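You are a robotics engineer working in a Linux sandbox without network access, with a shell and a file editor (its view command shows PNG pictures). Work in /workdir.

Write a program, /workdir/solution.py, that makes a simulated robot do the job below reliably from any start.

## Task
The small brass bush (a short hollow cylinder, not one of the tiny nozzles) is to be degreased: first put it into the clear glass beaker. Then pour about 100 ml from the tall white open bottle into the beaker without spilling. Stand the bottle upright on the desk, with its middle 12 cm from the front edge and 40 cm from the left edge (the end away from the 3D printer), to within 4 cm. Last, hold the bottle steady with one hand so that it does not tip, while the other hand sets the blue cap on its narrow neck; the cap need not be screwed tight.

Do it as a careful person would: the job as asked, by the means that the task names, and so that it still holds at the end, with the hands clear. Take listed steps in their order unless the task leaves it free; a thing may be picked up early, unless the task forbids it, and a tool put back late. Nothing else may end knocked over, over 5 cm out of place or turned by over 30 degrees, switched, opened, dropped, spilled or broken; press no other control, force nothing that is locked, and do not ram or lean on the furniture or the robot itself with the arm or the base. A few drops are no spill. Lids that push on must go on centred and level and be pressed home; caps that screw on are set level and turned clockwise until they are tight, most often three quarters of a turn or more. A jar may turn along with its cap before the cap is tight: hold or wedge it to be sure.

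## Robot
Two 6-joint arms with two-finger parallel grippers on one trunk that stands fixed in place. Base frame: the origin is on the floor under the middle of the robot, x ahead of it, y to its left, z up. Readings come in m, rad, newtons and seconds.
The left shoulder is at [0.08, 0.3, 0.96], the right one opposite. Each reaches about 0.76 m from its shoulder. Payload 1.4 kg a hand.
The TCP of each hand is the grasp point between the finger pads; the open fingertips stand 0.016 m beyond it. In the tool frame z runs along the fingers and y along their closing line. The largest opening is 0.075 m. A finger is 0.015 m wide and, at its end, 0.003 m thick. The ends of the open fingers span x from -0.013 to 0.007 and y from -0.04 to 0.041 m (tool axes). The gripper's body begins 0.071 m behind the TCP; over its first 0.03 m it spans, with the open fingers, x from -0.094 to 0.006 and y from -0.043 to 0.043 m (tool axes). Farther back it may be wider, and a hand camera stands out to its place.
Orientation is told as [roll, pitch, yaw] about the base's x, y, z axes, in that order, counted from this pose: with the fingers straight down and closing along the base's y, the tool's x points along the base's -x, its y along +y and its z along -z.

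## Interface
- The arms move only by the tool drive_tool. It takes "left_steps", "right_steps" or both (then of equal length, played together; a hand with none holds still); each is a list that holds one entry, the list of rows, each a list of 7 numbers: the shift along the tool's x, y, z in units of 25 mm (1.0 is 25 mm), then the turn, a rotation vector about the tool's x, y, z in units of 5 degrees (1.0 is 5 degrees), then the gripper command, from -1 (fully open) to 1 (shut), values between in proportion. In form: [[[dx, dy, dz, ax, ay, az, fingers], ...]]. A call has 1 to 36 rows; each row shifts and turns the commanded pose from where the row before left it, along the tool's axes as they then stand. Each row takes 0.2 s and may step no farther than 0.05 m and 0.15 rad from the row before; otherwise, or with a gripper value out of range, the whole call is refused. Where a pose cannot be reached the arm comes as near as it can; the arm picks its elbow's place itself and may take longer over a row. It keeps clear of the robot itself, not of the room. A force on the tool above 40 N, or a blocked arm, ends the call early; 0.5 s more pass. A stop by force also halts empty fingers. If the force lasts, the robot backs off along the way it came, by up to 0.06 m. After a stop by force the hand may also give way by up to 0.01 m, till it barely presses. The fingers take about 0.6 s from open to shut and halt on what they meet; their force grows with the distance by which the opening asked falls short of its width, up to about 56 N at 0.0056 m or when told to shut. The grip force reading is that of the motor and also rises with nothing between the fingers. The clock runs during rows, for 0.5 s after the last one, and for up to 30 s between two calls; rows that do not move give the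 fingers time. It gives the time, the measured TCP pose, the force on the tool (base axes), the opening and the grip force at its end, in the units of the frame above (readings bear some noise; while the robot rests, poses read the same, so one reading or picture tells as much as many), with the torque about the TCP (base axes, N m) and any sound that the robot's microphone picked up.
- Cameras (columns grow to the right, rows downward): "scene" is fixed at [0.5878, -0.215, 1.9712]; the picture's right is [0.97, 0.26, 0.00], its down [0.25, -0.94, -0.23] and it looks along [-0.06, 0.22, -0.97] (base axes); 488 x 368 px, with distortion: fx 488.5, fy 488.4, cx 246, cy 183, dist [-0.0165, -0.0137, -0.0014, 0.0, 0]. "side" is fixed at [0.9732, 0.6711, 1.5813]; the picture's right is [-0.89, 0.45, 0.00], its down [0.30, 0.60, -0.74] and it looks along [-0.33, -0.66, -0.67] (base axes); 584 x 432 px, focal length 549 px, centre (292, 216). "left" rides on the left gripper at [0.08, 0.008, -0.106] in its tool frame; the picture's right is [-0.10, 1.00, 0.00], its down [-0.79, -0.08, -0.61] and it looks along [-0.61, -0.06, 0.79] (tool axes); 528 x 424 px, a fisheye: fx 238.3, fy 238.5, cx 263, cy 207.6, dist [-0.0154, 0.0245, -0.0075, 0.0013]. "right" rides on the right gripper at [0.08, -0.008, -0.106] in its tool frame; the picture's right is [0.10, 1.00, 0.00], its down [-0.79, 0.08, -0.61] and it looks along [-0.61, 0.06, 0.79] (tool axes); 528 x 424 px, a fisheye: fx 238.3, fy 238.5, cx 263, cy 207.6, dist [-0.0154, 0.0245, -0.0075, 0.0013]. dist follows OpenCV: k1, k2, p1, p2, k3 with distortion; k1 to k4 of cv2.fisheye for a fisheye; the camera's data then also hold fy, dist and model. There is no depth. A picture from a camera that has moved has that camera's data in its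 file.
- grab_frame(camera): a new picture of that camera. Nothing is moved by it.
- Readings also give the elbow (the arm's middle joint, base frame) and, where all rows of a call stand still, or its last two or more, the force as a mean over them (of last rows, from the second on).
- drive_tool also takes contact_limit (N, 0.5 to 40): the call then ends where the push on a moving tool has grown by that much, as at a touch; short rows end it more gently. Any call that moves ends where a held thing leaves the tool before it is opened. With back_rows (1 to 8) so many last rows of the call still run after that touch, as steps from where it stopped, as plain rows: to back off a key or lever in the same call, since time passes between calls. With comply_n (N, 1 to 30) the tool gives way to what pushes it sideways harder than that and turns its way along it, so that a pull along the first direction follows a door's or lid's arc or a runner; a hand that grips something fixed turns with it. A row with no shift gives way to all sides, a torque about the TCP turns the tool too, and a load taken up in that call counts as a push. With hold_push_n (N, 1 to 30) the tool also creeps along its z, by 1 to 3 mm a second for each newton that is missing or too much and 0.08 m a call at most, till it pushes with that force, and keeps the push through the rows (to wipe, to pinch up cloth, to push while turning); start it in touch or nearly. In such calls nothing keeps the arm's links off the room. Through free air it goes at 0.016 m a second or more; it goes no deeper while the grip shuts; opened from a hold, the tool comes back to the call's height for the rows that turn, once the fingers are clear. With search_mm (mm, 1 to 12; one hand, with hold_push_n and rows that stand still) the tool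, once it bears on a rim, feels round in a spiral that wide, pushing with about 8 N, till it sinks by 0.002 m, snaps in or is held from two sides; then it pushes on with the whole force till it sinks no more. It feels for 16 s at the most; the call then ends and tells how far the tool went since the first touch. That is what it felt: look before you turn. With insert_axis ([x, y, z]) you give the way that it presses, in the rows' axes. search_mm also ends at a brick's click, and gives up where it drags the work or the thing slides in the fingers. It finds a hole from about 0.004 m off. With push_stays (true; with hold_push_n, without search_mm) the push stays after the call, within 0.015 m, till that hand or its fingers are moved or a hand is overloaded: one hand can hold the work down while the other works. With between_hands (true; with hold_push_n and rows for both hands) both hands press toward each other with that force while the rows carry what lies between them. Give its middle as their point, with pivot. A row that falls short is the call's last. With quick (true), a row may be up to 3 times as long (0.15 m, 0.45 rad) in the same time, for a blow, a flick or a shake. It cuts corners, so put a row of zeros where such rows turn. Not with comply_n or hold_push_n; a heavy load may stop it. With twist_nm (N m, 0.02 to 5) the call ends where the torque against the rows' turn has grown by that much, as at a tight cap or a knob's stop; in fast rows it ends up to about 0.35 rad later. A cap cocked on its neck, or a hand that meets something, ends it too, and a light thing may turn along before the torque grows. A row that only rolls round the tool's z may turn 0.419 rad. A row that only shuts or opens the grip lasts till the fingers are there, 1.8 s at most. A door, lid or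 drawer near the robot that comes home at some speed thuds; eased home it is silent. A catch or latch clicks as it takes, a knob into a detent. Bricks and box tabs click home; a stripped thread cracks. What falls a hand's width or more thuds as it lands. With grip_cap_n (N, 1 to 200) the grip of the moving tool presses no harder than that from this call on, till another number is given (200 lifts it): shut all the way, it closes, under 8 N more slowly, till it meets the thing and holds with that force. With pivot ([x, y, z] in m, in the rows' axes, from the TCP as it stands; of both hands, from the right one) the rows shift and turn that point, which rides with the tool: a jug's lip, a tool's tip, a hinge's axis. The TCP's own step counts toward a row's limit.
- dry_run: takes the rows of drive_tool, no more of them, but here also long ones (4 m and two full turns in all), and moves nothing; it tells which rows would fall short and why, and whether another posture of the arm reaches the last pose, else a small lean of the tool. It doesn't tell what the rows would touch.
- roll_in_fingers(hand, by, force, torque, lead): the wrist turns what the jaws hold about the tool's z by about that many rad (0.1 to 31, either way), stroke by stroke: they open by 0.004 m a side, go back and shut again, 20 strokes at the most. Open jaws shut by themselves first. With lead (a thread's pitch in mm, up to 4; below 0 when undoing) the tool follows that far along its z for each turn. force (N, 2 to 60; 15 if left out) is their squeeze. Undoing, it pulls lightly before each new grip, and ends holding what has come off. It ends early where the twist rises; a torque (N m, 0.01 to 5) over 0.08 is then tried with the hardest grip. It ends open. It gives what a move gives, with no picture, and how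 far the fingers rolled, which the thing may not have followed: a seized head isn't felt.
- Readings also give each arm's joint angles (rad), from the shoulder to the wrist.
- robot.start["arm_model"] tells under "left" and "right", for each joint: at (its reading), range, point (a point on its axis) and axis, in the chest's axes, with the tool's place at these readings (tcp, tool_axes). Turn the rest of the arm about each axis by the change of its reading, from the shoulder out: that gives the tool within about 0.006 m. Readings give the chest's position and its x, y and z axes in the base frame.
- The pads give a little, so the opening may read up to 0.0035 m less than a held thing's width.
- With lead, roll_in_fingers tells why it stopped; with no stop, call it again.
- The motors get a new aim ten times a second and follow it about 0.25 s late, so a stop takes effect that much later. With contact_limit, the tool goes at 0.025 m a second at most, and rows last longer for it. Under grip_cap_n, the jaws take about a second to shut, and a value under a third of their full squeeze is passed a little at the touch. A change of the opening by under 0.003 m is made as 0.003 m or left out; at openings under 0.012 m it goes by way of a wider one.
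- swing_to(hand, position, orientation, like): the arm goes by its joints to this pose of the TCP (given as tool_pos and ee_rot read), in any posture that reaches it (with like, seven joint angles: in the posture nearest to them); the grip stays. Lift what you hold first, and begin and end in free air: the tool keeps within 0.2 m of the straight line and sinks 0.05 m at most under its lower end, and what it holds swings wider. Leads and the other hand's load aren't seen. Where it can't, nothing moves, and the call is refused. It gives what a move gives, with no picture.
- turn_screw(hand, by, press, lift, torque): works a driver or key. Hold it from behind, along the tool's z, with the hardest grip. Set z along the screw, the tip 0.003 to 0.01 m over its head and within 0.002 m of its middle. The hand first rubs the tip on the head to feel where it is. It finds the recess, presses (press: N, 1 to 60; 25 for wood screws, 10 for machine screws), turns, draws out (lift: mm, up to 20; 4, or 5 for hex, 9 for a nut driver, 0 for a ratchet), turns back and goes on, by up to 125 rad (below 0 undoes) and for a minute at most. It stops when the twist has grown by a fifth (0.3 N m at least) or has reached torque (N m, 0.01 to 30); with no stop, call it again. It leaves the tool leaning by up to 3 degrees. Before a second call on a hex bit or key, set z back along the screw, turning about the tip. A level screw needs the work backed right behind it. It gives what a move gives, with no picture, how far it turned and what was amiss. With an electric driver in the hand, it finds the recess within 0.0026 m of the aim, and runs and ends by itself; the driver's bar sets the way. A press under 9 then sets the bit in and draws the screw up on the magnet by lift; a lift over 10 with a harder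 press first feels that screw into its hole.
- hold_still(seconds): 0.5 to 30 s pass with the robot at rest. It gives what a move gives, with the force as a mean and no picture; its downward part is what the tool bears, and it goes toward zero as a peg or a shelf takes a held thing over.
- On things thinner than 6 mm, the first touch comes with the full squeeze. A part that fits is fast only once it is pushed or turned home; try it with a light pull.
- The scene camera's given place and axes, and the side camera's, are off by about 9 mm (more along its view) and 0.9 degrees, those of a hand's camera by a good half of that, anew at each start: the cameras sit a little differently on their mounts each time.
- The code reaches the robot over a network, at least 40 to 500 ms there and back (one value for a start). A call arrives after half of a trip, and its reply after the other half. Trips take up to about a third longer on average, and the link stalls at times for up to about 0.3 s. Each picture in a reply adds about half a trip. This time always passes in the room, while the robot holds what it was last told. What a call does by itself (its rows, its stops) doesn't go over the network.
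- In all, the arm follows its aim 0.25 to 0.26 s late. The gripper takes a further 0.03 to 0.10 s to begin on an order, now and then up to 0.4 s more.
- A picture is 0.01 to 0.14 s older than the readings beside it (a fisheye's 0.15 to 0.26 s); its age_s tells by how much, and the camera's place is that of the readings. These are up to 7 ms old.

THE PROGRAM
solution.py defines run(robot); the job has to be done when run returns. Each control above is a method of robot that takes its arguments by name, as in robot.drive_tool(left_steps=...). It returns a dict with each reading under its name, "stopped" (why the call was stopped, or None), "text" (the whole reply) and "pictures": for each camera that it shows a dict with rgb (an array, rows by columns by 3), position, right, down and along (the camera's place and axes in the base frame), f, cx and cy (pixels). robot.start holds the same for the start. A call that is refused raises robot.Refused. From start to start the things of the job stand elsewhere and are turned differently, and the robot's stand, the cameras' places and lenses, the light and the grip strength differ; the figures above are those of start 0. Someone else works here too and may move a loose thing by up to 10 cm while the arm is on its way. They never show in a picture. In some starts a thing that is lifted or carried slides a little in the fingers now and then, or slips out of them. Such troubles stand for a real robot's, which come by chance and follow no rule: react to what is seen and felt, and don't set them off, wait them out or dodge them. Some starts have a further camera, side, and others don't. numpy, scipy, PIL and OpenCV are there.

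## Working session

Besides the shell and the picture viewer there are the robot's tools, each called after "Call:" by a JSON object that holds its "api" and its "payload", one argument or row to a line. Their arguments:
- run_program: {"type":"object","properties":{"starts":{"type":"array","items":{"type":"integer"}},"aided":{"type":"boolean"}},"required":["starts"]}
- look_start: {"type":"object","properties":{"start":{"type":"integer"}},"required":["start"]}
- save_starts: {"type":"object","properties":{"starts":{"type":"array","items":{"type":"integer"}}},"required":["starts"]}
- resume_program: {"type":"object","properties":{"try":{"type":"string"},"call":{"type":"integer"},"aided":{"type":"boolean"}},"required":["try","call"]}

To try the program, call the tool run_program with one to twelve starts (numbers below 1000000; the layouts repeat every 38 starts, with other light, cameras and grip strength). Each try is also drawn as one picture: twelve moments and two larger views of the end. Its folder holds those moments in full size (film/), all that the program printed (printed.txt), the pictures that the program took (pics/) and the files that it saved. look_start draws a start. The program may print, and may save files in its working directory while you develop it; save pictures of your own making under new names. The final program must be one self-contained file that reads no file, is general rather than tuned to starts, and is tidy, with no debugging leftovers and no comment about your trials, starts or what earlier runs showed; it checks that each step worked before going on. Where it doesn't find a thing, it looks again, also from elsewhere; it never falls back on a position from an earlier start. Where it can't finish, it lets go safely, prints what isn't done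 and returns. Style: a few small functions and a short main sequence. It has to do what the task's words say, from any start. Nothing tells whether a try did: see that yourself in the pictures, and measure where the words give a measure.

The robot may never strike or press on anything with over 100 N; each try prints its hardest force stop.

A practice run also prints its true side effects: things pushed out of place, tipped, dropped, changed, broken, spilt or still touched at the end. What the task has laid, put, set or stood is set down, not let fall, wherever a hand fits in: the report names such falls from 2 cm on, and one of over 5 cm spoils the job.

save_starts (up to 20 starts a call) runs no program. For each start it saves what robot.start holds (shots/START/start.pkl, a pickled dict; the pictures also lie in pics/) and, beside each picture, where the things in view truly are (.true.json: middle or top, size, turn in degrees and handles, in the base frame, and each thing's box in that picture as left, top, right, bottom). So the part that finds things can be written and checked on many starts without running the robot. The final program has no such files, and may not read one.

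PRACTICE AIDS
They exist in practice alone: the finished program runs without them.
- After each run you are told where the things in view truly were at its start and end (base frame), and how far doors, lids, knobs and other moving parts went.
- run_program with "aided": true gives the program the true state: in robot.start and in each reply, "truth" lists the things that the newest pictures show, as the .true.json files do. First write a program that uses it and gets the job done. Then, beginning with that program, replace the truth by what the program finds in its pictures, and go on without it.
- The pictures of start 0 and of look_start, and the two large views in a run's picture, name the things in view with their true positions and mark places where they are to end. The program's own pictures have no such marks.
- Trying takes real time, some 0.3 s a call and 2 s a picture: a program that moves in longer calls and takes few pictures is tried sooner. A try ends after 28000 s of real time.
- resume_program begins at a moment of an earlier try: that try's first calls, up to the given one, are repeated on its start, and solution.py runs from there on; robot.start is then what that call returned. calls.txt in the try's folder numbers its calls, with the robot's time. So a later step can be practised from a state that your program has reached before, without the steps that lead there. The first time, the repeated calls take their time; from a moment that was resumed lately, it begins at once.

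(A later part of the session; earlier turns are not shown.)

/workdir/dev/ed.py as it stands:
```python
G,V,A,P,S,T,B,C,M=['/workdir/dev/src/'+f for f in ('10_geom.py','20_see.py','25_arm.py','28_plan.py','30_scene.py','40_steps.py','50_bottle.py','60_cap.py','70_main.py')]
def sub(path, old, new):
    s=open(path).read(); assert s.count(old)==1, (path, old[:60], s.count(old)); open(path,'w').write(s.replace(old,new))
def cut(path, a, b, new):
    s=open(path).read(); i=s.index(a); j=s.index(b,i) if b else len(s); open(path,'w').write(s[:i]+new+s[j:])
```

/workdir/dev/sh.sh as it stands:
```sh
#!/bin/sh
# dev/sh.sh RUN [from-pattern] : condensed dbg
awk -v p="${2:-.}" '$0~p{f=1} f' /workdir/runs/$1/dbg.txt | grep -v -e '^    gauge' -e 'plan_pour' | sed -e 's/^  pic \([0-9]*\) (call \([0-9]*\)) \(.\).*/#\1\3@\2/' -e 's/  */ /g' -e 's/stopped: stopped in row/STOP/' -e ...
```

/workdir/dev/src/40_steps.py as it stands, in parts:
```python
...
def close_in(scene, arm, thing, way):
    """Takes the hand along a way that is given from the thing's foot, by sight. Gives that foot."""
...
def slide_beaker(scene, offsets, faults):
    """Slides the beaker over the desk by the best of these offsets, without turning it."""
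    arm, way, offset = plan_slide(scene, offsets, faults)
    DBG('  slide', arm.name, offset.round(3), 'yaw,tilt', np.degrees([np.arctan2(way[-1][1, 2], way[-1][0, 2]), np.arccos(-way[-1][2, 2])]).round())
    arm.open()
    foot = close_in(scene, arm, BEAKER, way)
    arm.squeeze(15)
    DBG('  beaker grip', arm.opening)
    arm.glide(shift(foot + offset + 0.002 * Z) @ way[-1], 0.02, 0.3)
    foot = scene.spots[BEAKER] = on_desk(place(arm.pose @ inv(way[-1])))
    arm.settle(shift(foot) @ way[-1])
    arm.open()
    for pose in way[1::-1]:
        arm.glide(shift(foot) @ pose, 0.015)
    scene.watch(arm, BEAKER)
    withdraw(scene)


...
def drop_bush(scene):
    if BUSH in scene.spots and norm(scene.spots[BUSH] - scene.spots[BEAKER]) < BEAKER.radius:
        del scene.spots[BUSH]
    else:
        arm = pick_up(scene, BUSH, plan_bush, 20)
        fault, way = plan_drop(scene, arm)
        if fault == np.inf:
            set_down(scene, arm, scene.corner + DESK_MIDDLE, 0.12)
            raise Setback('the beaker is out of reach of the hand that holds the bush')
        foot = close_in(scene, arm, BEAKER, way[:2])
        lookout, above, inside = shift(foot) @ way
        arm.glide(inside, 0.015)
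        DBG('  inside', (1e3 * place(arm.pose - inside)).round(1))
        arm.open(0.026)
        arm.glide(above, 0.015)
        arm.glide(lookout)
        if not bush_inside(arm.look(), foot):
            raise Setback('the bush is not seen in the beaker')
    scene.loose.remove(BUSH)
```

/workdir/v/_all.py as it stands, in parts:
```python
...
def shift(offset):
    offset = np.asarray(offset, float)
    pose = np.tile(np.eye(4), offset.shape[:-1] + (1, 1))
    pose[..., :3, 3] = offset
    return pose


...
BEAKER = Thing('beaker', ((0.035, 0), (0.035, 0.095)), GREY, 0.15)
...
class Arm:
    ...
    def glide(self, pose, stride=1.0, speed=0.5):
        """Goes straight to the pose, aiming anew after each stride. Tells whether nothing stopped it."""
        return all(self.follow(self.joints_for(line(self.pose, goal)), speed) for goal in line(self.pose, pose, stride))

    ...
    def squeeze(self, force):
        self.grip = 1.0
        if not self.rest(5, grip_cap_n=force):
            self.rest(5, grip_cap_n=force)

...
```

```bash
cd /workdir && python3 - <<'E'
import sys; sys.path.insert(0,'/workdir/dev')
from ed import *
sub(T,"""    foot = close_in(scene, arm, BEAKER, way)
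    arm.squeeze(15)
""","""    foot = close_in(scene, arm, BEAKER, way[:2])
    arm.glide(shift(foot) @ way[-1], 0.015, 0.3)
    arm.squeeze(15)
""")
E
sed -n '/^def slide_beaker/,/^def make_room/p' dev/src/40_steps.py; sh dev/mk.sh x40; timeout 550 python3 dev/mock.py 10 2>&1 | grep -v grip
```

```text
def slide_beaker(scene, offsets, faults):
    """Slides the beaker over the desk by the best of these offsets, without turning it."""
    arm, way, offset = plan_slide(scene, offsets, faults)
    DBG('  slide', arm.name, offset.round(3), 'yaw,tilt', np.degrees([np.arctan2(way[-1][1, 2], way[-1][0, 2]), np.arccos(-way[-1][2, 2])]).round())
    arm.open()
    foot = close_in(scene, arm, BEAKER, way[:2])
    arm.glide(shift(foot) @ way[-1], 0.015, 0.3)
    arm.squeeze(15)
    DBG('  beaker grip', arm.opening)
    arm.glide(shift(foot + offset + 0.002 * Z) @ way[-1], 0.02, 0.3)
    foot = scene.spots[BEAKER] = on_desk(place(arm.pose @ inv(way[-1])))
    arm.settle(shift(foot) @ way[-1])
    arm.open()
    for pose in way[1::-1]:
        arm.glide(shift(foot) @ pose, 0.015)
    scene.watch(arm, BEAKER)
    withdraw(scene)


def make_room(scene, arm, balls):
Poured about 97 ml.
The job is done.
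mock 10 calls 316 pics 81 cpu 94 | bush in True ml 93 goal off 3 seated True held [None, None]
```

Call:
{"api": "run_program", "payload": {
  "starts": [253,263,246,237,232,252],
  "aided": true
}}

```text
start 253: the program ran to its end; ended at 893 s after 561 calls; force stops 0; side effects: beaker was pushed out of place; picture: runs/035_start253/film.png
truly, at the start (base frame, m): brass bush middle [0.77, 0.174, 0.758], turned 84.0 degrees; lab beaker middle [0.678, 0.072, 0.797], turned -10.0 degrees; alcohol bottle middle [0.527, -0.076, 0.827], turned -9.0 degrees; black desk top top [0.75, -0.03, 0.75], turned -90.0 degrees; alcohol bottle cap middle [0.52, 0.077, 0.758], turned -90.0 degrees; sticky note middle [0.512, -0.234, 0.754], its own corners [[0.471, -0.2, 0.753], [0.477, -0.275, 0.753], [0.552, -0.269, 0.754], [0.546, -0.194, 0.754]], 100% lying open; sticky note pad middle [0.511, -0.235, 0.751], turned -85.0 degrees; spray cap middle [0.506, -0.478, 0.764], turned -90.0 degrees; pennant key tag middle [0.608, 0.258, 0.753], turned -137.0 degrees; rubber grommet middle [0.58, 0.473, 0.753], turned 0.0 degrees; spray button middle [0.678, -0.34, 0.858], slid to -0.0 (shut 0.0, open 0.004); spray bottle middle [0.678, -0.34, 0.798], turned -142.0 degrees; pencil middle [0.677, -0.274, 0.754], turned -108.0 degrees; pennant key tag middle [0.7, 0.237, 0.753], turned -142.0 degrees; printed test tower middle [0.736, -0.288, 0.871], turned -82.0 degrees; print head middle [0.688, -0.528, 0.925], slid to 0.0 (shut 0.0, open 0.17)
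truly, at the end (base frame, m): brass bush middle [0.675, 0.173, 0.762], turned -86.0 degrees; lab beaker middle [0.68, 0.154, 0.797], turned -13.0 degrees; alcohol bottle middle [0.573, -0.052, 0.827], turned -1.0 degrees; black desk top top [0.75, -0.03, 0.75], turned -90.0 degrees; alcohol bottle cap middle [0.485, 0.185, 0.758], turned -71.0 degrees; sticky note middle [0.512, -0.234, 0.754], its own corners [[0.471, -0.2, 0.753], [0.477, -0.275, 0.753], [0.552, -0.269, 0.754], [0.546, -0.194, 0.754]], 100% lying open; sticky note pad middle [0.511, -0.235, 0.751], turned -85.0 degrees; spray cap middle [0.506, -0.478, 0.764], turned -90.0 degrees; rubber grommet middle [0.58, 0.473, 0.753], turned 0.0 degrees; pennant key tag middle [0.608, 0.258, 0.753], turned -137.0 degrees; spray button middle [0.678, -0.34, 0.858], slid to -0.0 (shut 0.0, open 0.004)
truly, parts that move: spray button slides from 0 (shut) to 4 (open) mm: -0 at the start, -0 to -0 on the way, -0 at the end; print head slides from 0 (shut) to 170 (open) mm: 0 at the start, 0 to 0 on the way, 0 at the end; gantry end stop slides from 0 (shut) to 2 (open) mm: -0 at the start, -0 to -0 on the way, -0 at the end; right box flap turns from 0 (shut) to 255 (open) degrees: 246 at the start, 246 to 246 on the way, 246 at the end; taped box flap turns from 0 (shut) to 255 (open) degrees: 238 at the start, 238 to 238 on the way, 238 at the end
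Setback: the beaker is not where it was.
Poured about 99 ml.
Setback: the cap does not sink over the neck.
Stopped: the two hands have no room at the bottle. Not done: set the cap on the bottle.

start 263: the program ran to its end; ended at 616 s after 434 calls; force stops 0; side effects: beaker was pushed out of place; picture: runs/035_start263/film.png
truly, at the start (base frame, m): brass bush middle [0.702, 0.038, 0.758], turned -79.0 degrees; lab beaker middle [0.629, 0.12, 0.797], turned 12.0 degrees; alcohol bottle middle [0.352, 0.068, 0.827], turned 147.0 degrees; black desk top top [0.6, 0.02, 0.75], turned -90.0 degrees; alcohol bottle cap middle [0.45, 0.08, 0.758], turned -90.0 degrees; spray button middle [0.528, -0.29, 0.858], slid to -0.0 (shut 0.0, open 0.004); pennant key tag middle [0.458, 0.308, 0.753], turned -137.0 degrees; spray bottle middle [0.528, -0.29, 0.798], turned -142.0 degrees; spray cap middle [0.356, -0.428, 0.764], turned -90.0 degrees; sticky note middle [0.362, -0.184, 0.754], its own corners [[0.321, -0.15, 0.753], [0.327, -0.225, 0.753], [0.402, -0.219, 0.754], [0.396, -0.144, 0.754]], 100% lying open; sticky note pad middle [0.361, -0.185, 0.751], turned -85.0 degrees; printed test tower middle [0.586, -0.238, 0.871], turned -82.0 degrees; pencil middle [0.527, -0.224, 0.754], turned -108.0 degrees; pennant key tag middle [0.55, 0.287, 0.753], turned -142.0 degrees; head end stop middle [0.555, -0.431, 0.942], slid to -0.0 (shut 0.0, open 0.002); gantry end stop middle [0.613, -0.374, 0.886], slid to -0.0 (shut 0.0, open 0.002)
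truly, at the end (base frame, m): brass bush middle [0.634, 0.05, 0.762], turned -79.0 degrees; lab beaker middle [0.639, 0.068, 0.797], turned 12.0 degrees; alcohol bottle middle [0.42, -0.003, 0.827], turned 172.0 degrees; black desk top top [0.6, 0.02, 0.75], turned -90.0 degrees; alcohol bottle cap middle [0.42, -0.003, 0.903], turned -36.0 degrees; spray cap middle [0.356, -0.428, 0.764], turned -90.0 degrees; print head lead middle [0.566, -0.409, 1.046]; spray button middle [0.528, -0.29, 0.858], slid to -0.0 (shut 0.0, open 0.004); sticky note middle [0.362, -0.184, 0.754], its own corners [[0.321, -0.15, 0.753], [0.327, -0.225, 0.753], [0.402, -0.219, 0.754], [0.396, -0.144, 0.754]], 100% lying open; print head middle [0.538, -0.478, 0.925], slid to 0.0 (shut 0.0, open 0.17); sticky note pad middle [0.361, -0.185, 0.751], turned -85.0 degrees; pennant key tag middle [0.458, 0.308, 0.753], turned -137.0 degrees; spray bottle middle [0.528, -0.29, 0.798], turned -142.0 degrees; printed test tower middle [0.586, -0.238, 0.871], turned -82.0 degrees; rubber grommet middle [0.43, 0.523, 0.753], turned 0.0 degrees; printer gantry middle [0.59, -0.508, 0.941], slid to -0.0 (shut 0.0, open 0.2)
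truly, parts that move: spray button slides from 0 (shut) to 4 (open) mm: -0 at the start, -0 to -0 on the way, -0 at the end; head end stop slides from 0 (shut) to 2 (open) mm: -0 at the start, -0 to -0 on the way, -0 at the end; gantry end stop slides from 0 (shut) to 2 (open) mm: -0 at the start, -0 to -0 on the way, -0 at the end; print head slides from 0 (shut) to 170 (open) mm: 0 at the start, 0 to 0 on the way, 0 at the end; printer gantry slides from 0 (shut) to 200 (open) mm: -0 at the start, -0 to -0 on the way, -0 at the end; right box flap turns from 0 (shut) to 255 (open) degrees: 246 at the start, 246 to 246 on the way, 246 at the end
Poured about 100 ml.
The job is done.

start 246: the program ran to its end; ended at 620 s after 416 calls; force stops 0; side effects: none; picture: runs/035_start246/film.png
truly, at the start (base frame, m): brass bush middle [0.684, 0.096, 0.758], turned 149.0 degrees; lab beaker middle [0.607, 0.042, 0.797], turned -126.0 degrees; alcohol bottle middle [0.389, -0.134, 0.827], turned -31.0 degrees; black desk top top [0.65, -0.13, 0.75], turned -90.0 degrees; alcohol bottle cap middle [0.523, -0.07, 0.758], turned -90.0 degrees; sticky note middle [0.412, -0.334, 0.754], its own corners [[0.371, -0.3, 0.753], [0.377, -0.375, 0.753], [0.452, -0.369, 0.754], [0.446, -0.294, 0.754]], 100% lying open; sticky note pad middle [0.411, -0.335, 0.751], turned -85.0 degrees; rubber grommet middle [0.48, 0.373, 0.753], turned 0.0 degrees; pennant key tag middle [0.508, 0.158, 0.753], turned -137.0 degrees; spray button middle [0.578, -0.44, 0.858], slid to -0.0 (shut 0.0, open 0.004); pencil middle [0.577, -0.374, 0.754], turned -108.0 degrees; spray bottle middle [0.578, -0.44, 0.798], turned -142.0 degrees; printed test tower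 middle [0.636, -0.388, 0.871], turned -82.0 degrees; nozzle packet middle [0.618, -0.202, 0.757], turned -140.0 degrees; pennant key tag middle [0.6, 0.137, 0.753], turned -142.0 degrees; spray cap middle [0.406, -0.578, 0.764], turned -90.0 degrees
truly, at the end (base frame, m): brass bush middle [0.627, 0.076, 0.762], turned -40.0 degrees; lab beaker middle [0.631, 0.07, 0.797], turned -133.0 degrees; alcohol bottle middle [0.47, -0.153, 0.827], turned -12.0 degrees; black desk top top [0.65, -0.13, 0.75], turned -90.0 degrees; alcohol bottle cap middle [0.47, -0.153, 0.903], turned -30.0 degrees; sticky note middle [0.412, -0.334, 0.754], its own corners [[0.371, -0.3, 0.753], [0.377, -0.375, 0.753], [0.452, -0.369, 0.754], [0.446, -0.294, 0.754]], 100% lying open; sticky note pad middle [0.411, -0.335, 0.751], turned -85.0 degrees; rubber grommet middle [0.48, 0.373, 0.753], turned 0.0 degrees; spray button middle [0.578, -0.44, 0.858], slid to -0.0 (shut 0.0, open 0.004); spray cap middle [0.406, -0.578, 0.764], turned -90.0 degrees; taped box flap middle [0.523, 0.587, 0.878], turned to 238.0 degrees (shut 0.0, open 255.0); pennant key tag middle [0.508, 0.158, 0.753], turned -137.0 degrees; spray bottle middle [0.578, -0.44, 0.798], turned -142.0 degrees; printed test tower middle [0.636, -0.388, 0.871], turned -82.0 degrees; pencil middle [0.577, -0.374, 0.754], turned -108.0 degrees; print head lead middle [0.616, -0.559, 1.046]
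truly, parts that move: spray button slides from 0 (shut) to 4 (open) mm: -0 at the start, -0 to -0 on the way, -0 at the end; gantry end stop slides from 0 (shut) to 2 (open) mm: -0 at the start, -0 to -0 on the way, -0 at the end; head end stop slides from 0 (shut) to 2 (open) mm: -0 at the start, -0 to -0 on the way, -0 at the end; taped box flap turns from 0 (shut) to 255 (open) degrees: 238 at the start, 238 to 238 on the way, 238 at the end; right box flap turns from 0 (shut) to 255 (open) degrees: 246 at the start, 246 to 246 on the way, 246 at the end; print head slides from 0 (shut) to 170 (open) mm: 0 at the start, 0 to 0 on the way, 0 at the end
Poured about 92 ml.
The job is done.

start 237: the program ran to its end; ended at 863 s after 675 calls; force stops 0; side effects: beaker was pushed out of place; picture: runs/035_start237/film.png
truly, at the start (base frame, m): brass bush middle [0.711, 0.064, 0.758], turned 97.0 degrees; lab beaker middle [0.569, 0.089, 0.797], turned 125.0 degrees; alcohol bottle middle [0.541, -0.195, 0.827], turned 69.0 degrees; black desk top top [0.75, -0.08, 0.75], turned -90.0 degrees; alcohol bottle cap middle [0.578, -0.02, 0.758], turned -90.0 degrees; sticky note middle [0.512, -0.284, 0.754], its own corners [[0.471, -0.25, 0.753], [0.477, -0.325, 0.753], [0.552, -0.319, 0.754], [0.546, -0.244, 0.754]], 100% lying open; sticky note pad middle [0.511, -0.285, 0.751], turned -85.0 degrees; rubber grommet middle [0.58, 0.423, 0.753], turned 0.0 degrees; pennant key tag middle [0.608, 0.208, 0.753], turned -137.0 degrees; spray cap middle [0.506, -0.528, 0.764], turned -90.0 degrees; spray button middle [0.678, -0.39, 0.858], slid to -0.0 (shut 0.0, open 0.004); spray bottle middle [0.678, -0.39, 0.798], turned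 -142.0 degrees; pencil middle [0.677, -0.324, 0.754], turned -108.0 degrees; printed test tower middle [0.736, -0.338, 0.871], turned -82.0 degrees; pennant key tag middle [0.7, 0.187, 0.753], turned -142.0 degrees; nozzle packet middle [0.718, -0.152, 0.757], turned -140.0 degrees
truly, at the end (base frame, m): brass bush middle [0.639, 0.077, 0.762], turned 45.0 degrees; lab beaker middle [0.637, 0.079, 0.797], turned 125.0 degrees; alcohol bottle middle [0.567, -0.097, 0.827], turned 103.0 degrees; black desk top top [0.75, -0.08, 0.75], turned -90.0 degrees; alcohol bottle cap middle [0.567, -0.097, 0.903], turned -115.0 degrees; sticky note middle [0.512, -0.284, 0.754], its own corners [[0.471, -0.25, 0.753], [0.477, -0.325, 0.753], [0.552, -0.319, 0.754], [0.546, -0.244, 0.754]], 100% lying open; sticky note pad middle [0.511, -0.285, 0.751], turned -85.0 degrees; spray cap middle [0.506, -0.528, 0.764], turned -90.0 degrees; rubber grommet middle [0.58, 0.423, 0.753], turned 0.0 degrees; spray button middle [0.678, -0.39, 0.858], slid to -0.0 (shut 0.0, open 0.004)
truly, parts that move: spray button slides from 0 (shut) to 4 (open) mm: -0 at the start, -0 to -0 on the way, -0 at the end; print head slides from 0 (shut) to 170 (open) mm: 0 at the start, 0 to 0 on the way, 0 at the end; gantry end stop slides from 0 (shut) to 2 (open) mm: -0 at the start, -0 to -0 on the way, -0 at the end; right box flap turns from 0 (shut) to 255 (open) degrees: 246 at the start, 246 to 246 on the way, 246 at the end; printer power switch turns from -12 (shut) to 12 (open) degrees: -12 at the start, -12 to -12 on the way, -12 at the end; printer gantry slides from 0 (shut) to 200 (open) mm: -0 at the start, -0 to -0 on the way, -0 at the end
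Poured about 103 ml.
Setback: the cap does not sink over the neck.
The job is done.

start 232: the program ran to its end; ended at 657 s after 403 calls; force stops 0; side effects: beaker was pushed out of place; picture: runs/035_start232/film.png
truly, at the start (base frame, m): brass bush middle [0.703, 0.148, 0.758], turned -42.0 degrees; lab beaker middle [0.547, 0.126, 0.797], turned 79.0 degrees; alcohol bottle middle [0.526, -0.091, 0.827], turned -71.0 degrees; black desk top top [0.7, -0.08, 0.75], turned -90.0 degrees; alcohol bottle cap middle [0.47, 0.037, 0.758], turned -90.0 degrees; sticky note middle [0.462, -0.284, 0.754], its own corners [[0.421, -0.25, 0.753], [0.427, -0.325, 0.753], [0.502, -0.319, 0.754], [0.496, -0.244, 0.754]], 100% lying open; sticky note pad middle [0.461, -0.285, 0.751], turned -85.0 degrees; rubber grommet middle [0.53, 0.423, 0.753], turned 0.0 degrees; pennant key tag middle [0.558, 0.208, 0.753], turned -137.0 degrees; spray cap middle [0.456, -0.528, 0.764], turned -90.0 degrees; spray bottle middle [0.628, -0.39, 0.798], turned -142.0 degrees; pencil middle [0.627, -0.324, 0.754], turned -108.0 degrees; printed test tower middle [0.686, -0.338, 0.871], turned -82.0 degrees; pennant key tag middle [0.65, 0.187, 0.753], turned -142.0 degrees; nozzle packet middle [0.668, -0.152, 0.757], turned -140.0 degrees; head end stop middle [0.655, -0.531, 0.942], slid to -0.0 (shut 0.0, open 0.002)
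truly, at the end (base frame, m): brass bush middle [0.598, 0.122, 0.762], turned -54.0 degrees; lab beaker middle [0.615, 0.115, 0.797], turned 83.0 degrees; alcohol bottle middle [0.521, -0.097, 0.827], turned -72.0 degrees; black desk top top [0.7, -0.08, 0.75], turned -90.0 degrees; alcohol bottle cap middle [0.521, -0.097, 0.903], turned -133.0 degrees; sticky note middle [0.462, -0.284, 0.754], its own corners [[0.421, -0.25, 0.753], [0.427, -0.325, 0.753], [0.502, -0.319, 0.754], [0.496, -0.244, 0.754]], 100% lying open; sticky note pad middle [0.461, -0.285, 0.751], turned -85.0 degrees; spray cap middle [0.456, -0.528, 0.764], turned -90.0 degrees; rubber grommet middle [0.53, 0.423, 0.753], turned 0.0 degrees; spray button middle [0.628, -0.39, 0.858], slid to -0.0 (shut 0.0, open 0.004); pennant key tag middle [0.558, 0.208, 0.753], turned -137.0 degrees; spray bottle middle [0.628, -0.39, 0.798], turned -142.0 degrees; print head lead middle [0.666, -0.509, 1.046]
truly, parts that move: head end stop slides from 0 (shut) to 2 (open) mm: -0 at the start, -0 to -0 on the way, -0 at the end; gantry end stop slides from 0 (shut) to 2 (open) mm: -0 at the start, -0 to -0 on the way, -0 at the end; print head slides from 0 (shut) to 170 (open) mm: 0 at the start, 0 to 0 on the way, 0 at the end; spray button slides from 0 (shut) to 4 (open) mm: -0 at the start, -0 to -0 on the way, -0 at the end; right box flap turns from 0 (shut) to 255 (open) degrees: 246 at the start, 246 to 246 on the way, 246 at the end; printer gantry slides from 0 (shut) to 200 (open) mm: -0 at the start, -0 to -0 on the way, -0 at the end; printer power switch turns from -12 (shut) to 12 (open) degrees: -12 at the start, -12 to -12 on the way, -12 at the end; print bed slides from 0 (shut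) to 120 (open) mm: 0 at the start, 0 to 0 on the way, 0 at the end
Poured about 103 ml.
The job is done.

start 252: the program ran to its end; ended at 741 s after 395 calls; force stops 0; side effects: beaker was pushed out of place; picture: runs/035_start252/film.png
truly, at the start (base frame, m): brass bush middle [0.659, 0.032, 0.758], turned -169.0 degrees; lab beaker middle [0.556, -0.04, 0.797], turned -127.0 degrees; alcohol bottle middle [0.405, -0.159, 0.827], turned 47.0 degrees; black desk top top [0.65, -0.13, 0.75], turned -90.0 degrees; alcohol bottle cap middle [0.42, -0.04, 0.758], turned -90.0 degrees; sticky note middle [0.412, -0.334, 0.754], its own corners [[0.371, -0.3, 0.753], [0.377, -0.375, 0.753], [0.452, -0.369, 0.754], [0.446, -0.294, 0.754]], 100% lying open; sticky note pad middle [0.411, -0.335, 0.751], turned -85.0 degrees; rubber grommet middle [0.48, 0.373, 0.753], turned 0.0 degrees; pennant key tag middle [0.508, 0.158, 0.753], turned -137.0 degrees; spray button middle [0.578, -0.44, 0.858], slid to -0.0 (shut 0.0, open 0.004); pencil middle [0.577, -0.374, 0.754], turned -108.0 degrees; spray bottle middle [0.578, -0.44, 0.798], turned -142.0 degrees; printed test tower middle [0.636, -0.388, 0.871], turned -82.0 degrees; nozzle packet middle [0.618, -0.202, 0.757], turned -140.0 degrees; pennant key tag middle [0.6, 0.137, 0.753], turned -142.0 degrees; spray cap middle [0.406, -0.578, 0.764], turned -90.0 degrees
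truly, at the end (base frame, m): brass bush middle [0.578, 0.053, 0.762], turned 167.0 degrees; lab beaker middle [0.587, 0.045, 0.797], turned -136.0 degrees; alcohol bottle middle [0.472, -0.148, 0.827], turned 27.0 degrees; black desk top top [0.65, -0.13, 0.75], turned -90.0 degrees; alcohol bottle cap middle [0.472, -0.148, 0.903], turned -131.0 degrees; sticky note middle [0.412, -0.334, 0.754], its own corners [[0.371, -0.3, 0.753], [0.377, -0.375, 0.753], [0.452, -0.369, 0.754], [0.446, -0.294, 0.754]], 100% lying open; sticky note pad middle [0.411, -0.335, 0.751], turned -85.0 degrees; rubber grommet middle [0.48, 0.373, 0.753], turned 0.0 degrees; spray button middle [0.578, -0.44, 0.858], slid to -0.0 (shut 0.0, open 0.004); spray cap middle [0.406, -0.578, 0.764], turned -90.0 degrees; taped box flap middle [0.523, 0.587, 0.878], turned to 238.0 degrees (shut 0.0, open 255.0); pennant key tag middle [0.508, 0.158, 0.753], turned -137.0 degrees; spray bottle middle [0.578, -0.44, 0.798], turned -142.0 degrees; printed test tower middle [0.636, -0.388, 0.871], turned -82.0 degrees; pencil middle [0.577, -0.374, 0.754], turned -108.0 degrees; print head lead middle [0.616, -0.559, 1.046]
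truly, parts that move: spray button slides from 0 (shut) to 4 (open) mm: -0 at the start, -0 to -0 on the way, -0 at the end; gantry end stop slides from 0 (shut) to 2 (open) mm: -0 at the start, -0 to -0 on the way, -0 at the end; head end stop slides from 0 (shut) to 2 (open) mm: -0 at the start, -0 to -0 on the way, -0 at the end; taped box flap turns from 0 (shut) to 255 (open) degrees: 238 at the start, 238 to 238 on the way, 238 at the end; right box flap turns from 0 (shut) to 255 (open) degrees: 246 at the start, 246 to 246 on the way, 246 at the end; print head slides from 0 (shut) to 170 (open) mm: 0 at the start, 0 to 0 on the way, 0 at the end; printer power switch turns from -12 (shut) to 12 (open) degrees: -12 at the start, -12 to -12 on the way, -12 at the end
Poured about 103 ml.
The job is done.
```

```bash
cd /workdir; ls dev dev/src; ls runs | tail -20; wc -l dev/src/* dev/final_v2.py; sh dev/sh.sh 035_start253 "seat\|cap" | head -120
```

```text
dev:
40_steps_drag.txt
b.sh
bv.py
cam.py
capv.py
crop.py
cs.py
e1.py
e2.py
e3.py
e4.py
e5.py
e6.py
e7.py
e8.py
ed.py
edge.py
edit12.py
edit13.py
feas.py
final.py
final_v1.py
final_v2.py
fuzz.py
kin.py
kin2.py
level.py
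level2.py
level3.py
level4.py
lg.py
lib.py
mk.sh
mock.py
model.py
mont.py
off.py
pours.py
rec.py
sh.sh
sol_018.py
solution_drag.py
src
src_016
src_ctx11
src_run023
src_v2
summ.py
t.py
t1.py
t10.py
t11.py
t12.py
t13.py
t14.py
t15.py
t16.py
t17.py
t18.py
t19.py
t2.py
t20.py
t21.py
t22.py
t23.py
t24.py
t25.py
t26.py
t27.py
t28.py
t29.py
t3.py
t30.py
t31.py
t32.py
t33.py
t34.py
t35.py
t36.py
t37.py
t38.py
t39.py
t4.py
t40.py
t41.py
t42.py
t43.py
t44.py
t45.py
t46.py
t47.py
t48.py
t49.py
t5.py
t50.py
t51.py
t52.py
t6.py
t60.py
t61.py
t62.py
t63.py
t64.py
t65.py
t6b.py
t6c.py
t7.py
t8.py
t9.py
truecam.py
truepose.py
variants.py
view.py
x1.py
x2.py
x20.py
x21.py
x22.py
x23.py
x3.py
x30.py
x30a.py
x30b.py
x4.py
x40.py

dev/src:
10_geom.py
20_see.py
25_arm.py
28_plan.py
30_scene.py
40_steps.py
50_bottle.py
60_cap.py
70_main.py
mock_start10
mock_start12
mock_start13
mock_start16
mock_start20
mock_start22
mock_start24
mock_start25
mock_start26
mock_start27
mock_start28
mock_start3
mock_start30
mock_start31
mock_start32
mock_start34
mock_start5
mock_start7
mock_start8
mock_start9
   123 dev/src/10_geom.py
   362 dev/src/20_see.py
   179 dev/src/25_arm.py
   157 dev/src/28_plan.py
   252 dev/src/30_scene.py
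   218 dev/src/40_steps.py
   273 dev/src/50_bottle.py
   155 dev/src/60_cap.py
    51 dev/src/70_main.py
  1653 dev/final_v2.py
  3423 total
bottle 0.95 cap 1.0 brass bush 0.84 beaker 0.91 [0.447 0.349 0.75] [3, 3]
 slide left [0.015 0.086 0] yaw,tilt [-20 55]
 TRUE MOVE beaker [29 -51 0] [0.707 0.021 0.797] 0
#10l@41  find beaker -0.0 0.58 [0.023 -0.055 0]
 watch beaker 0.58 0.7 [29.7 -55.3 0.2]
 MOVED beaker [0.03 -0.055 0]
SETBACK the beaker is not where it was
 slide left [-0.025 0.141 0] yaw,tilt [-24 65]
#11l@48  watch beaker 0.55 0.66 [1.5 2.3 0]
#12l@55  glance beaker 0.56 0.65 [1.9 1.2 -0.4] elbow 38.0
 at [0.1 0 -0.4]
 beaker grip 0.068
 TRUE MOVE beaker [-25 136 0] [0.682 0.157 0.797] 0
#13l@92  watch beaker 0.62 0.65 [0.6 -3 -3.5]
BLOCKED
 plan_drop -0.05 [0 45] 0.004 depth 0.004
 plan_drop 0.78 [0 90] -0.016 depth -0.012
 plan_drop -0.05 [0 45] 0.004 depth 0.004
 plan_drop 0.78 [0 90] -0.016 depth -0.012
 hindered inf free 0.55
 slide left [-0.078 -0.045 0] yaw,tilt [-13 55]
#14l@98  watch beaker 0.54 0.7 [-1.3 0.3 1.6]
#15l@100  glance beaker 0.55 0.71 [-1.1 0.3 1.4] elbow 79.0
 at [0.1 0.3 0.3]
 beaker grip 0.0697
 TRUE MOVE beaker [-77 -41 0] [0.605 0.116 0.797] 0
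#16l@130  watch beaker 0.65 0.73 [1.1 2.2 0.2]
 plan_drop -0.15 [0 35] 0.008 depth 0.01
 plan_drop 0.06 [0 60] 0.004 depth -0.001
 plan_bush 0.47 left 0.03 yaw,tilt,roll [-20 59 30] z 0.0234 elbow [72 55 40]
#17l@136  watch brass bush 1.0 0.82 [-2.1 -1.5 0.9]
 find beaker 0.35 0.68 [0.005 -0.095 0]
#18l@139  glance brass bush 1.0 0.82 [1 -0.7 0.6] elbow 73.0
 at [0.3 1 0.9]
#19l@146  glance brass bush 1.0 0.79 [2.5 0.9 -2] elbow 57.0
 at [0.2 -0.6 -0.1]
 land [0.8 -0 -1.6] elbow 42.0
 land [1.6 -0.6 -1.6]
 landed [1.6 -0.6 -1.6]
 grasped 0.015
 plan_drop -0.24 [0 40] -0.004 depth 0.014
#20l@161  watch beaker 0.84 0.62 [-0.3 -1.8 -1]
#21l@164  glance beaker 0.9 0.54 [0.7 -1.2 -1.2] elbow 69.0
 at [0.2 0.1 -0.7]
 inside [-2.9 0.3 -0.4]
#22l@177  bush_inside 0.098
 slide left [0.078 0.041 0] yaw,tilt [-19 55]
#23l@183  watch beaker 0.7 0.67 [-0.4 -0.1 -0.5]
#24l@187  glance beaker 0.65 0.74 [0.2 0.2 0.2] elbow 101.0
 at [-1.2 -0.1 0]
 beaker grip 0.0694
 TRUE MOVE brass bush [75 57 0] [0.675 0.173 0.762] 90
 TRUE MOVE beaker [76 38 0] [0.68 0.154 0.797] 0
#25l@221  watch beaker 0.58 0.71 [2.5 -3.3 0.8]
 plan_bottle right 75 inf
 plan_bottle right 65 inf
 plan_bottle right 85 1.82
 plan_bottle right 55 inf
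 plan_bottle left 75 0.29
 plan_bottle left 65 0.48
 plan_bottle left 85 0.3
 plan_bottle left 55 1.16
#26l@228  watch bottle 0.78 0.76 [0.5 -2.3 -2.1]
 find beaker 0.05 0.31 [0.131 -0.048 0]
#27l@232  glance bottle 0.8 0.76 [1 -0.7 0] elbow 132.0
 at [0.1 0.5 -0]
#28l@238  glance bottle 0.73 0.83 [0.3 0.6 -0.1] elbow 123.0
 at [-0.7 -0.8 0.3]
 landed [-0.7 -0.8 0.3]
 grasped 0.0643
 aside -0.14 0.44 0.38 0.08 [7 -1 158 -54 -13 -3]
 true bottle est-true [0.9 4.4 -3] tilt 1
#29l@253  hold [-0.4 -2.3 -2.2] [0.1 0.4 -0.2] 0.46
 plan_watch 0.56 around 30.0 0.36 0.21 shown 1.0 1.0 False -0.4
#30r@256  watch beaker 0.59 0.74 [-4.4 0.2 3.6]
 true bottle est-true [-0.5 0.6 0.8] tilt 54
#31l@262  hold [-0.8 -0.1 0.4] [-0 -0.5 0.1] 0.42
#32r@266  beaker 0.58 0.74 [-0.6 0.2 2]
#33r@268 #34r@270 #35r@272 #36r@274 #37r@276 #38r@278 #39r@280 #40r@282 #41r@284  seen 0.0 least -248.9 content 0
 pour 77.5 true 76.8 ml 0.0 rate 0.0 t 479.0 [-6 -1 -10]
#42r@286  seen 0.0 least -217.3 content 0
 pour 80.0 true 79.4 ml 0.0 rate 0.0 t 481.2 [-6.3 -2.6 -12.7]
#43r@288  seen 0.0 least -185.0 content 0
 pour 82.5 true 82.1 ml 0.0 rate 0.0 t 482.8 [-6.5 -2.4 -11.9]
#44r@290  seen 0.0 least -152.9 content 0
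 pour 85.0 true 84.0 ml 0.0 rate 0.0 t 484.4 [-4.8 -2.7 -9.7]
#45r@292  seen 12.3 least 12.3 content 134
 pour 87.5 true 86.7 ml 12.3 rate 7.7 t 486.0 [-5 -2.5 -11]
#46r@294  seen 39.7 least 30.5 content 134
 pour 89.0 true 88.3 ml 39.7 rate 17.1 t 487.6 [-4.1 -1.2 -10]
#47r@296  seen 59.1 least 36.9 content 134
 pour 89.5 true 89.3 ml 59.1 rate 12.1 t 489.2 [-2.7 -1.6 -8.7]
#48r@298  seen 70.5 least 41.0 content 134
 pour 89.9 true 89.2 ml 70.5 rate 6.7 t 490.9 [-3.5 -1.2 -11.8]
#49r@300  seen 78.4 least 47.4 content 134
 pour 90.5 true 90.1 ml 78.4 rate 5.0 t 492.5 [-3.8 -1.1 -9.5]
#50r@302  seen 91.7 least 52.4 content 134
 pour 90.9 true 91.3 ml 91.7 rate 8.3 t 494.1 [-5.1 0.5 -11.5]
#51r@305  seen 98.7 least 52.4 content 134
 poured 98.71826595375224
 aside -0.14 0.44 0.38 0.08 [7 -0 158 -54 -12 -3]
 plan_steady 0.18 (array([-85, 85]), np.float64(0.097))
 plan_cap 0.03 right tilt 48.0
#52r@317  watch cap 1.0 0.97 [1 1.6 -0.7]
#53r@320  glance cap 1.0 0.97 [1.1 0.4 -0.5] elbow 82.0
 at [-0.3 -0.1 0.1]
#54r@326  glance cap 0.94 0.6 [2 0.6 -0.1] elbow 83.0
 at [-0.4 -0.4 0]
 land [0.4 1.8 -1.6] elbow 83.0
 land [1.1 2.3 -2.1]
 landed [1.1 2.3 -2.1]
 grasped 0.032
 aside -0.14 0.44 0.38 0.08 [7 -0 158 -54 -12 -3]
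 corner [0.447 0.349 0.75] [0.448 0.348 0.75]
 true bottle est-true [0.4 -0.4 2.3] tilt 0
#55l@338  hold [0.8 0.3 -0.5] [0 0.9 -0.1] 0.47
 above [-0.8 1.1 3.8]
 land [-1.5 -0.6 -1.7] elbow 101.0
 land [-0.5 -2 -3.1]
 down [-0.5 -2 1.9]awk: warning: escape sequence `\|' treated as plain `|'
```

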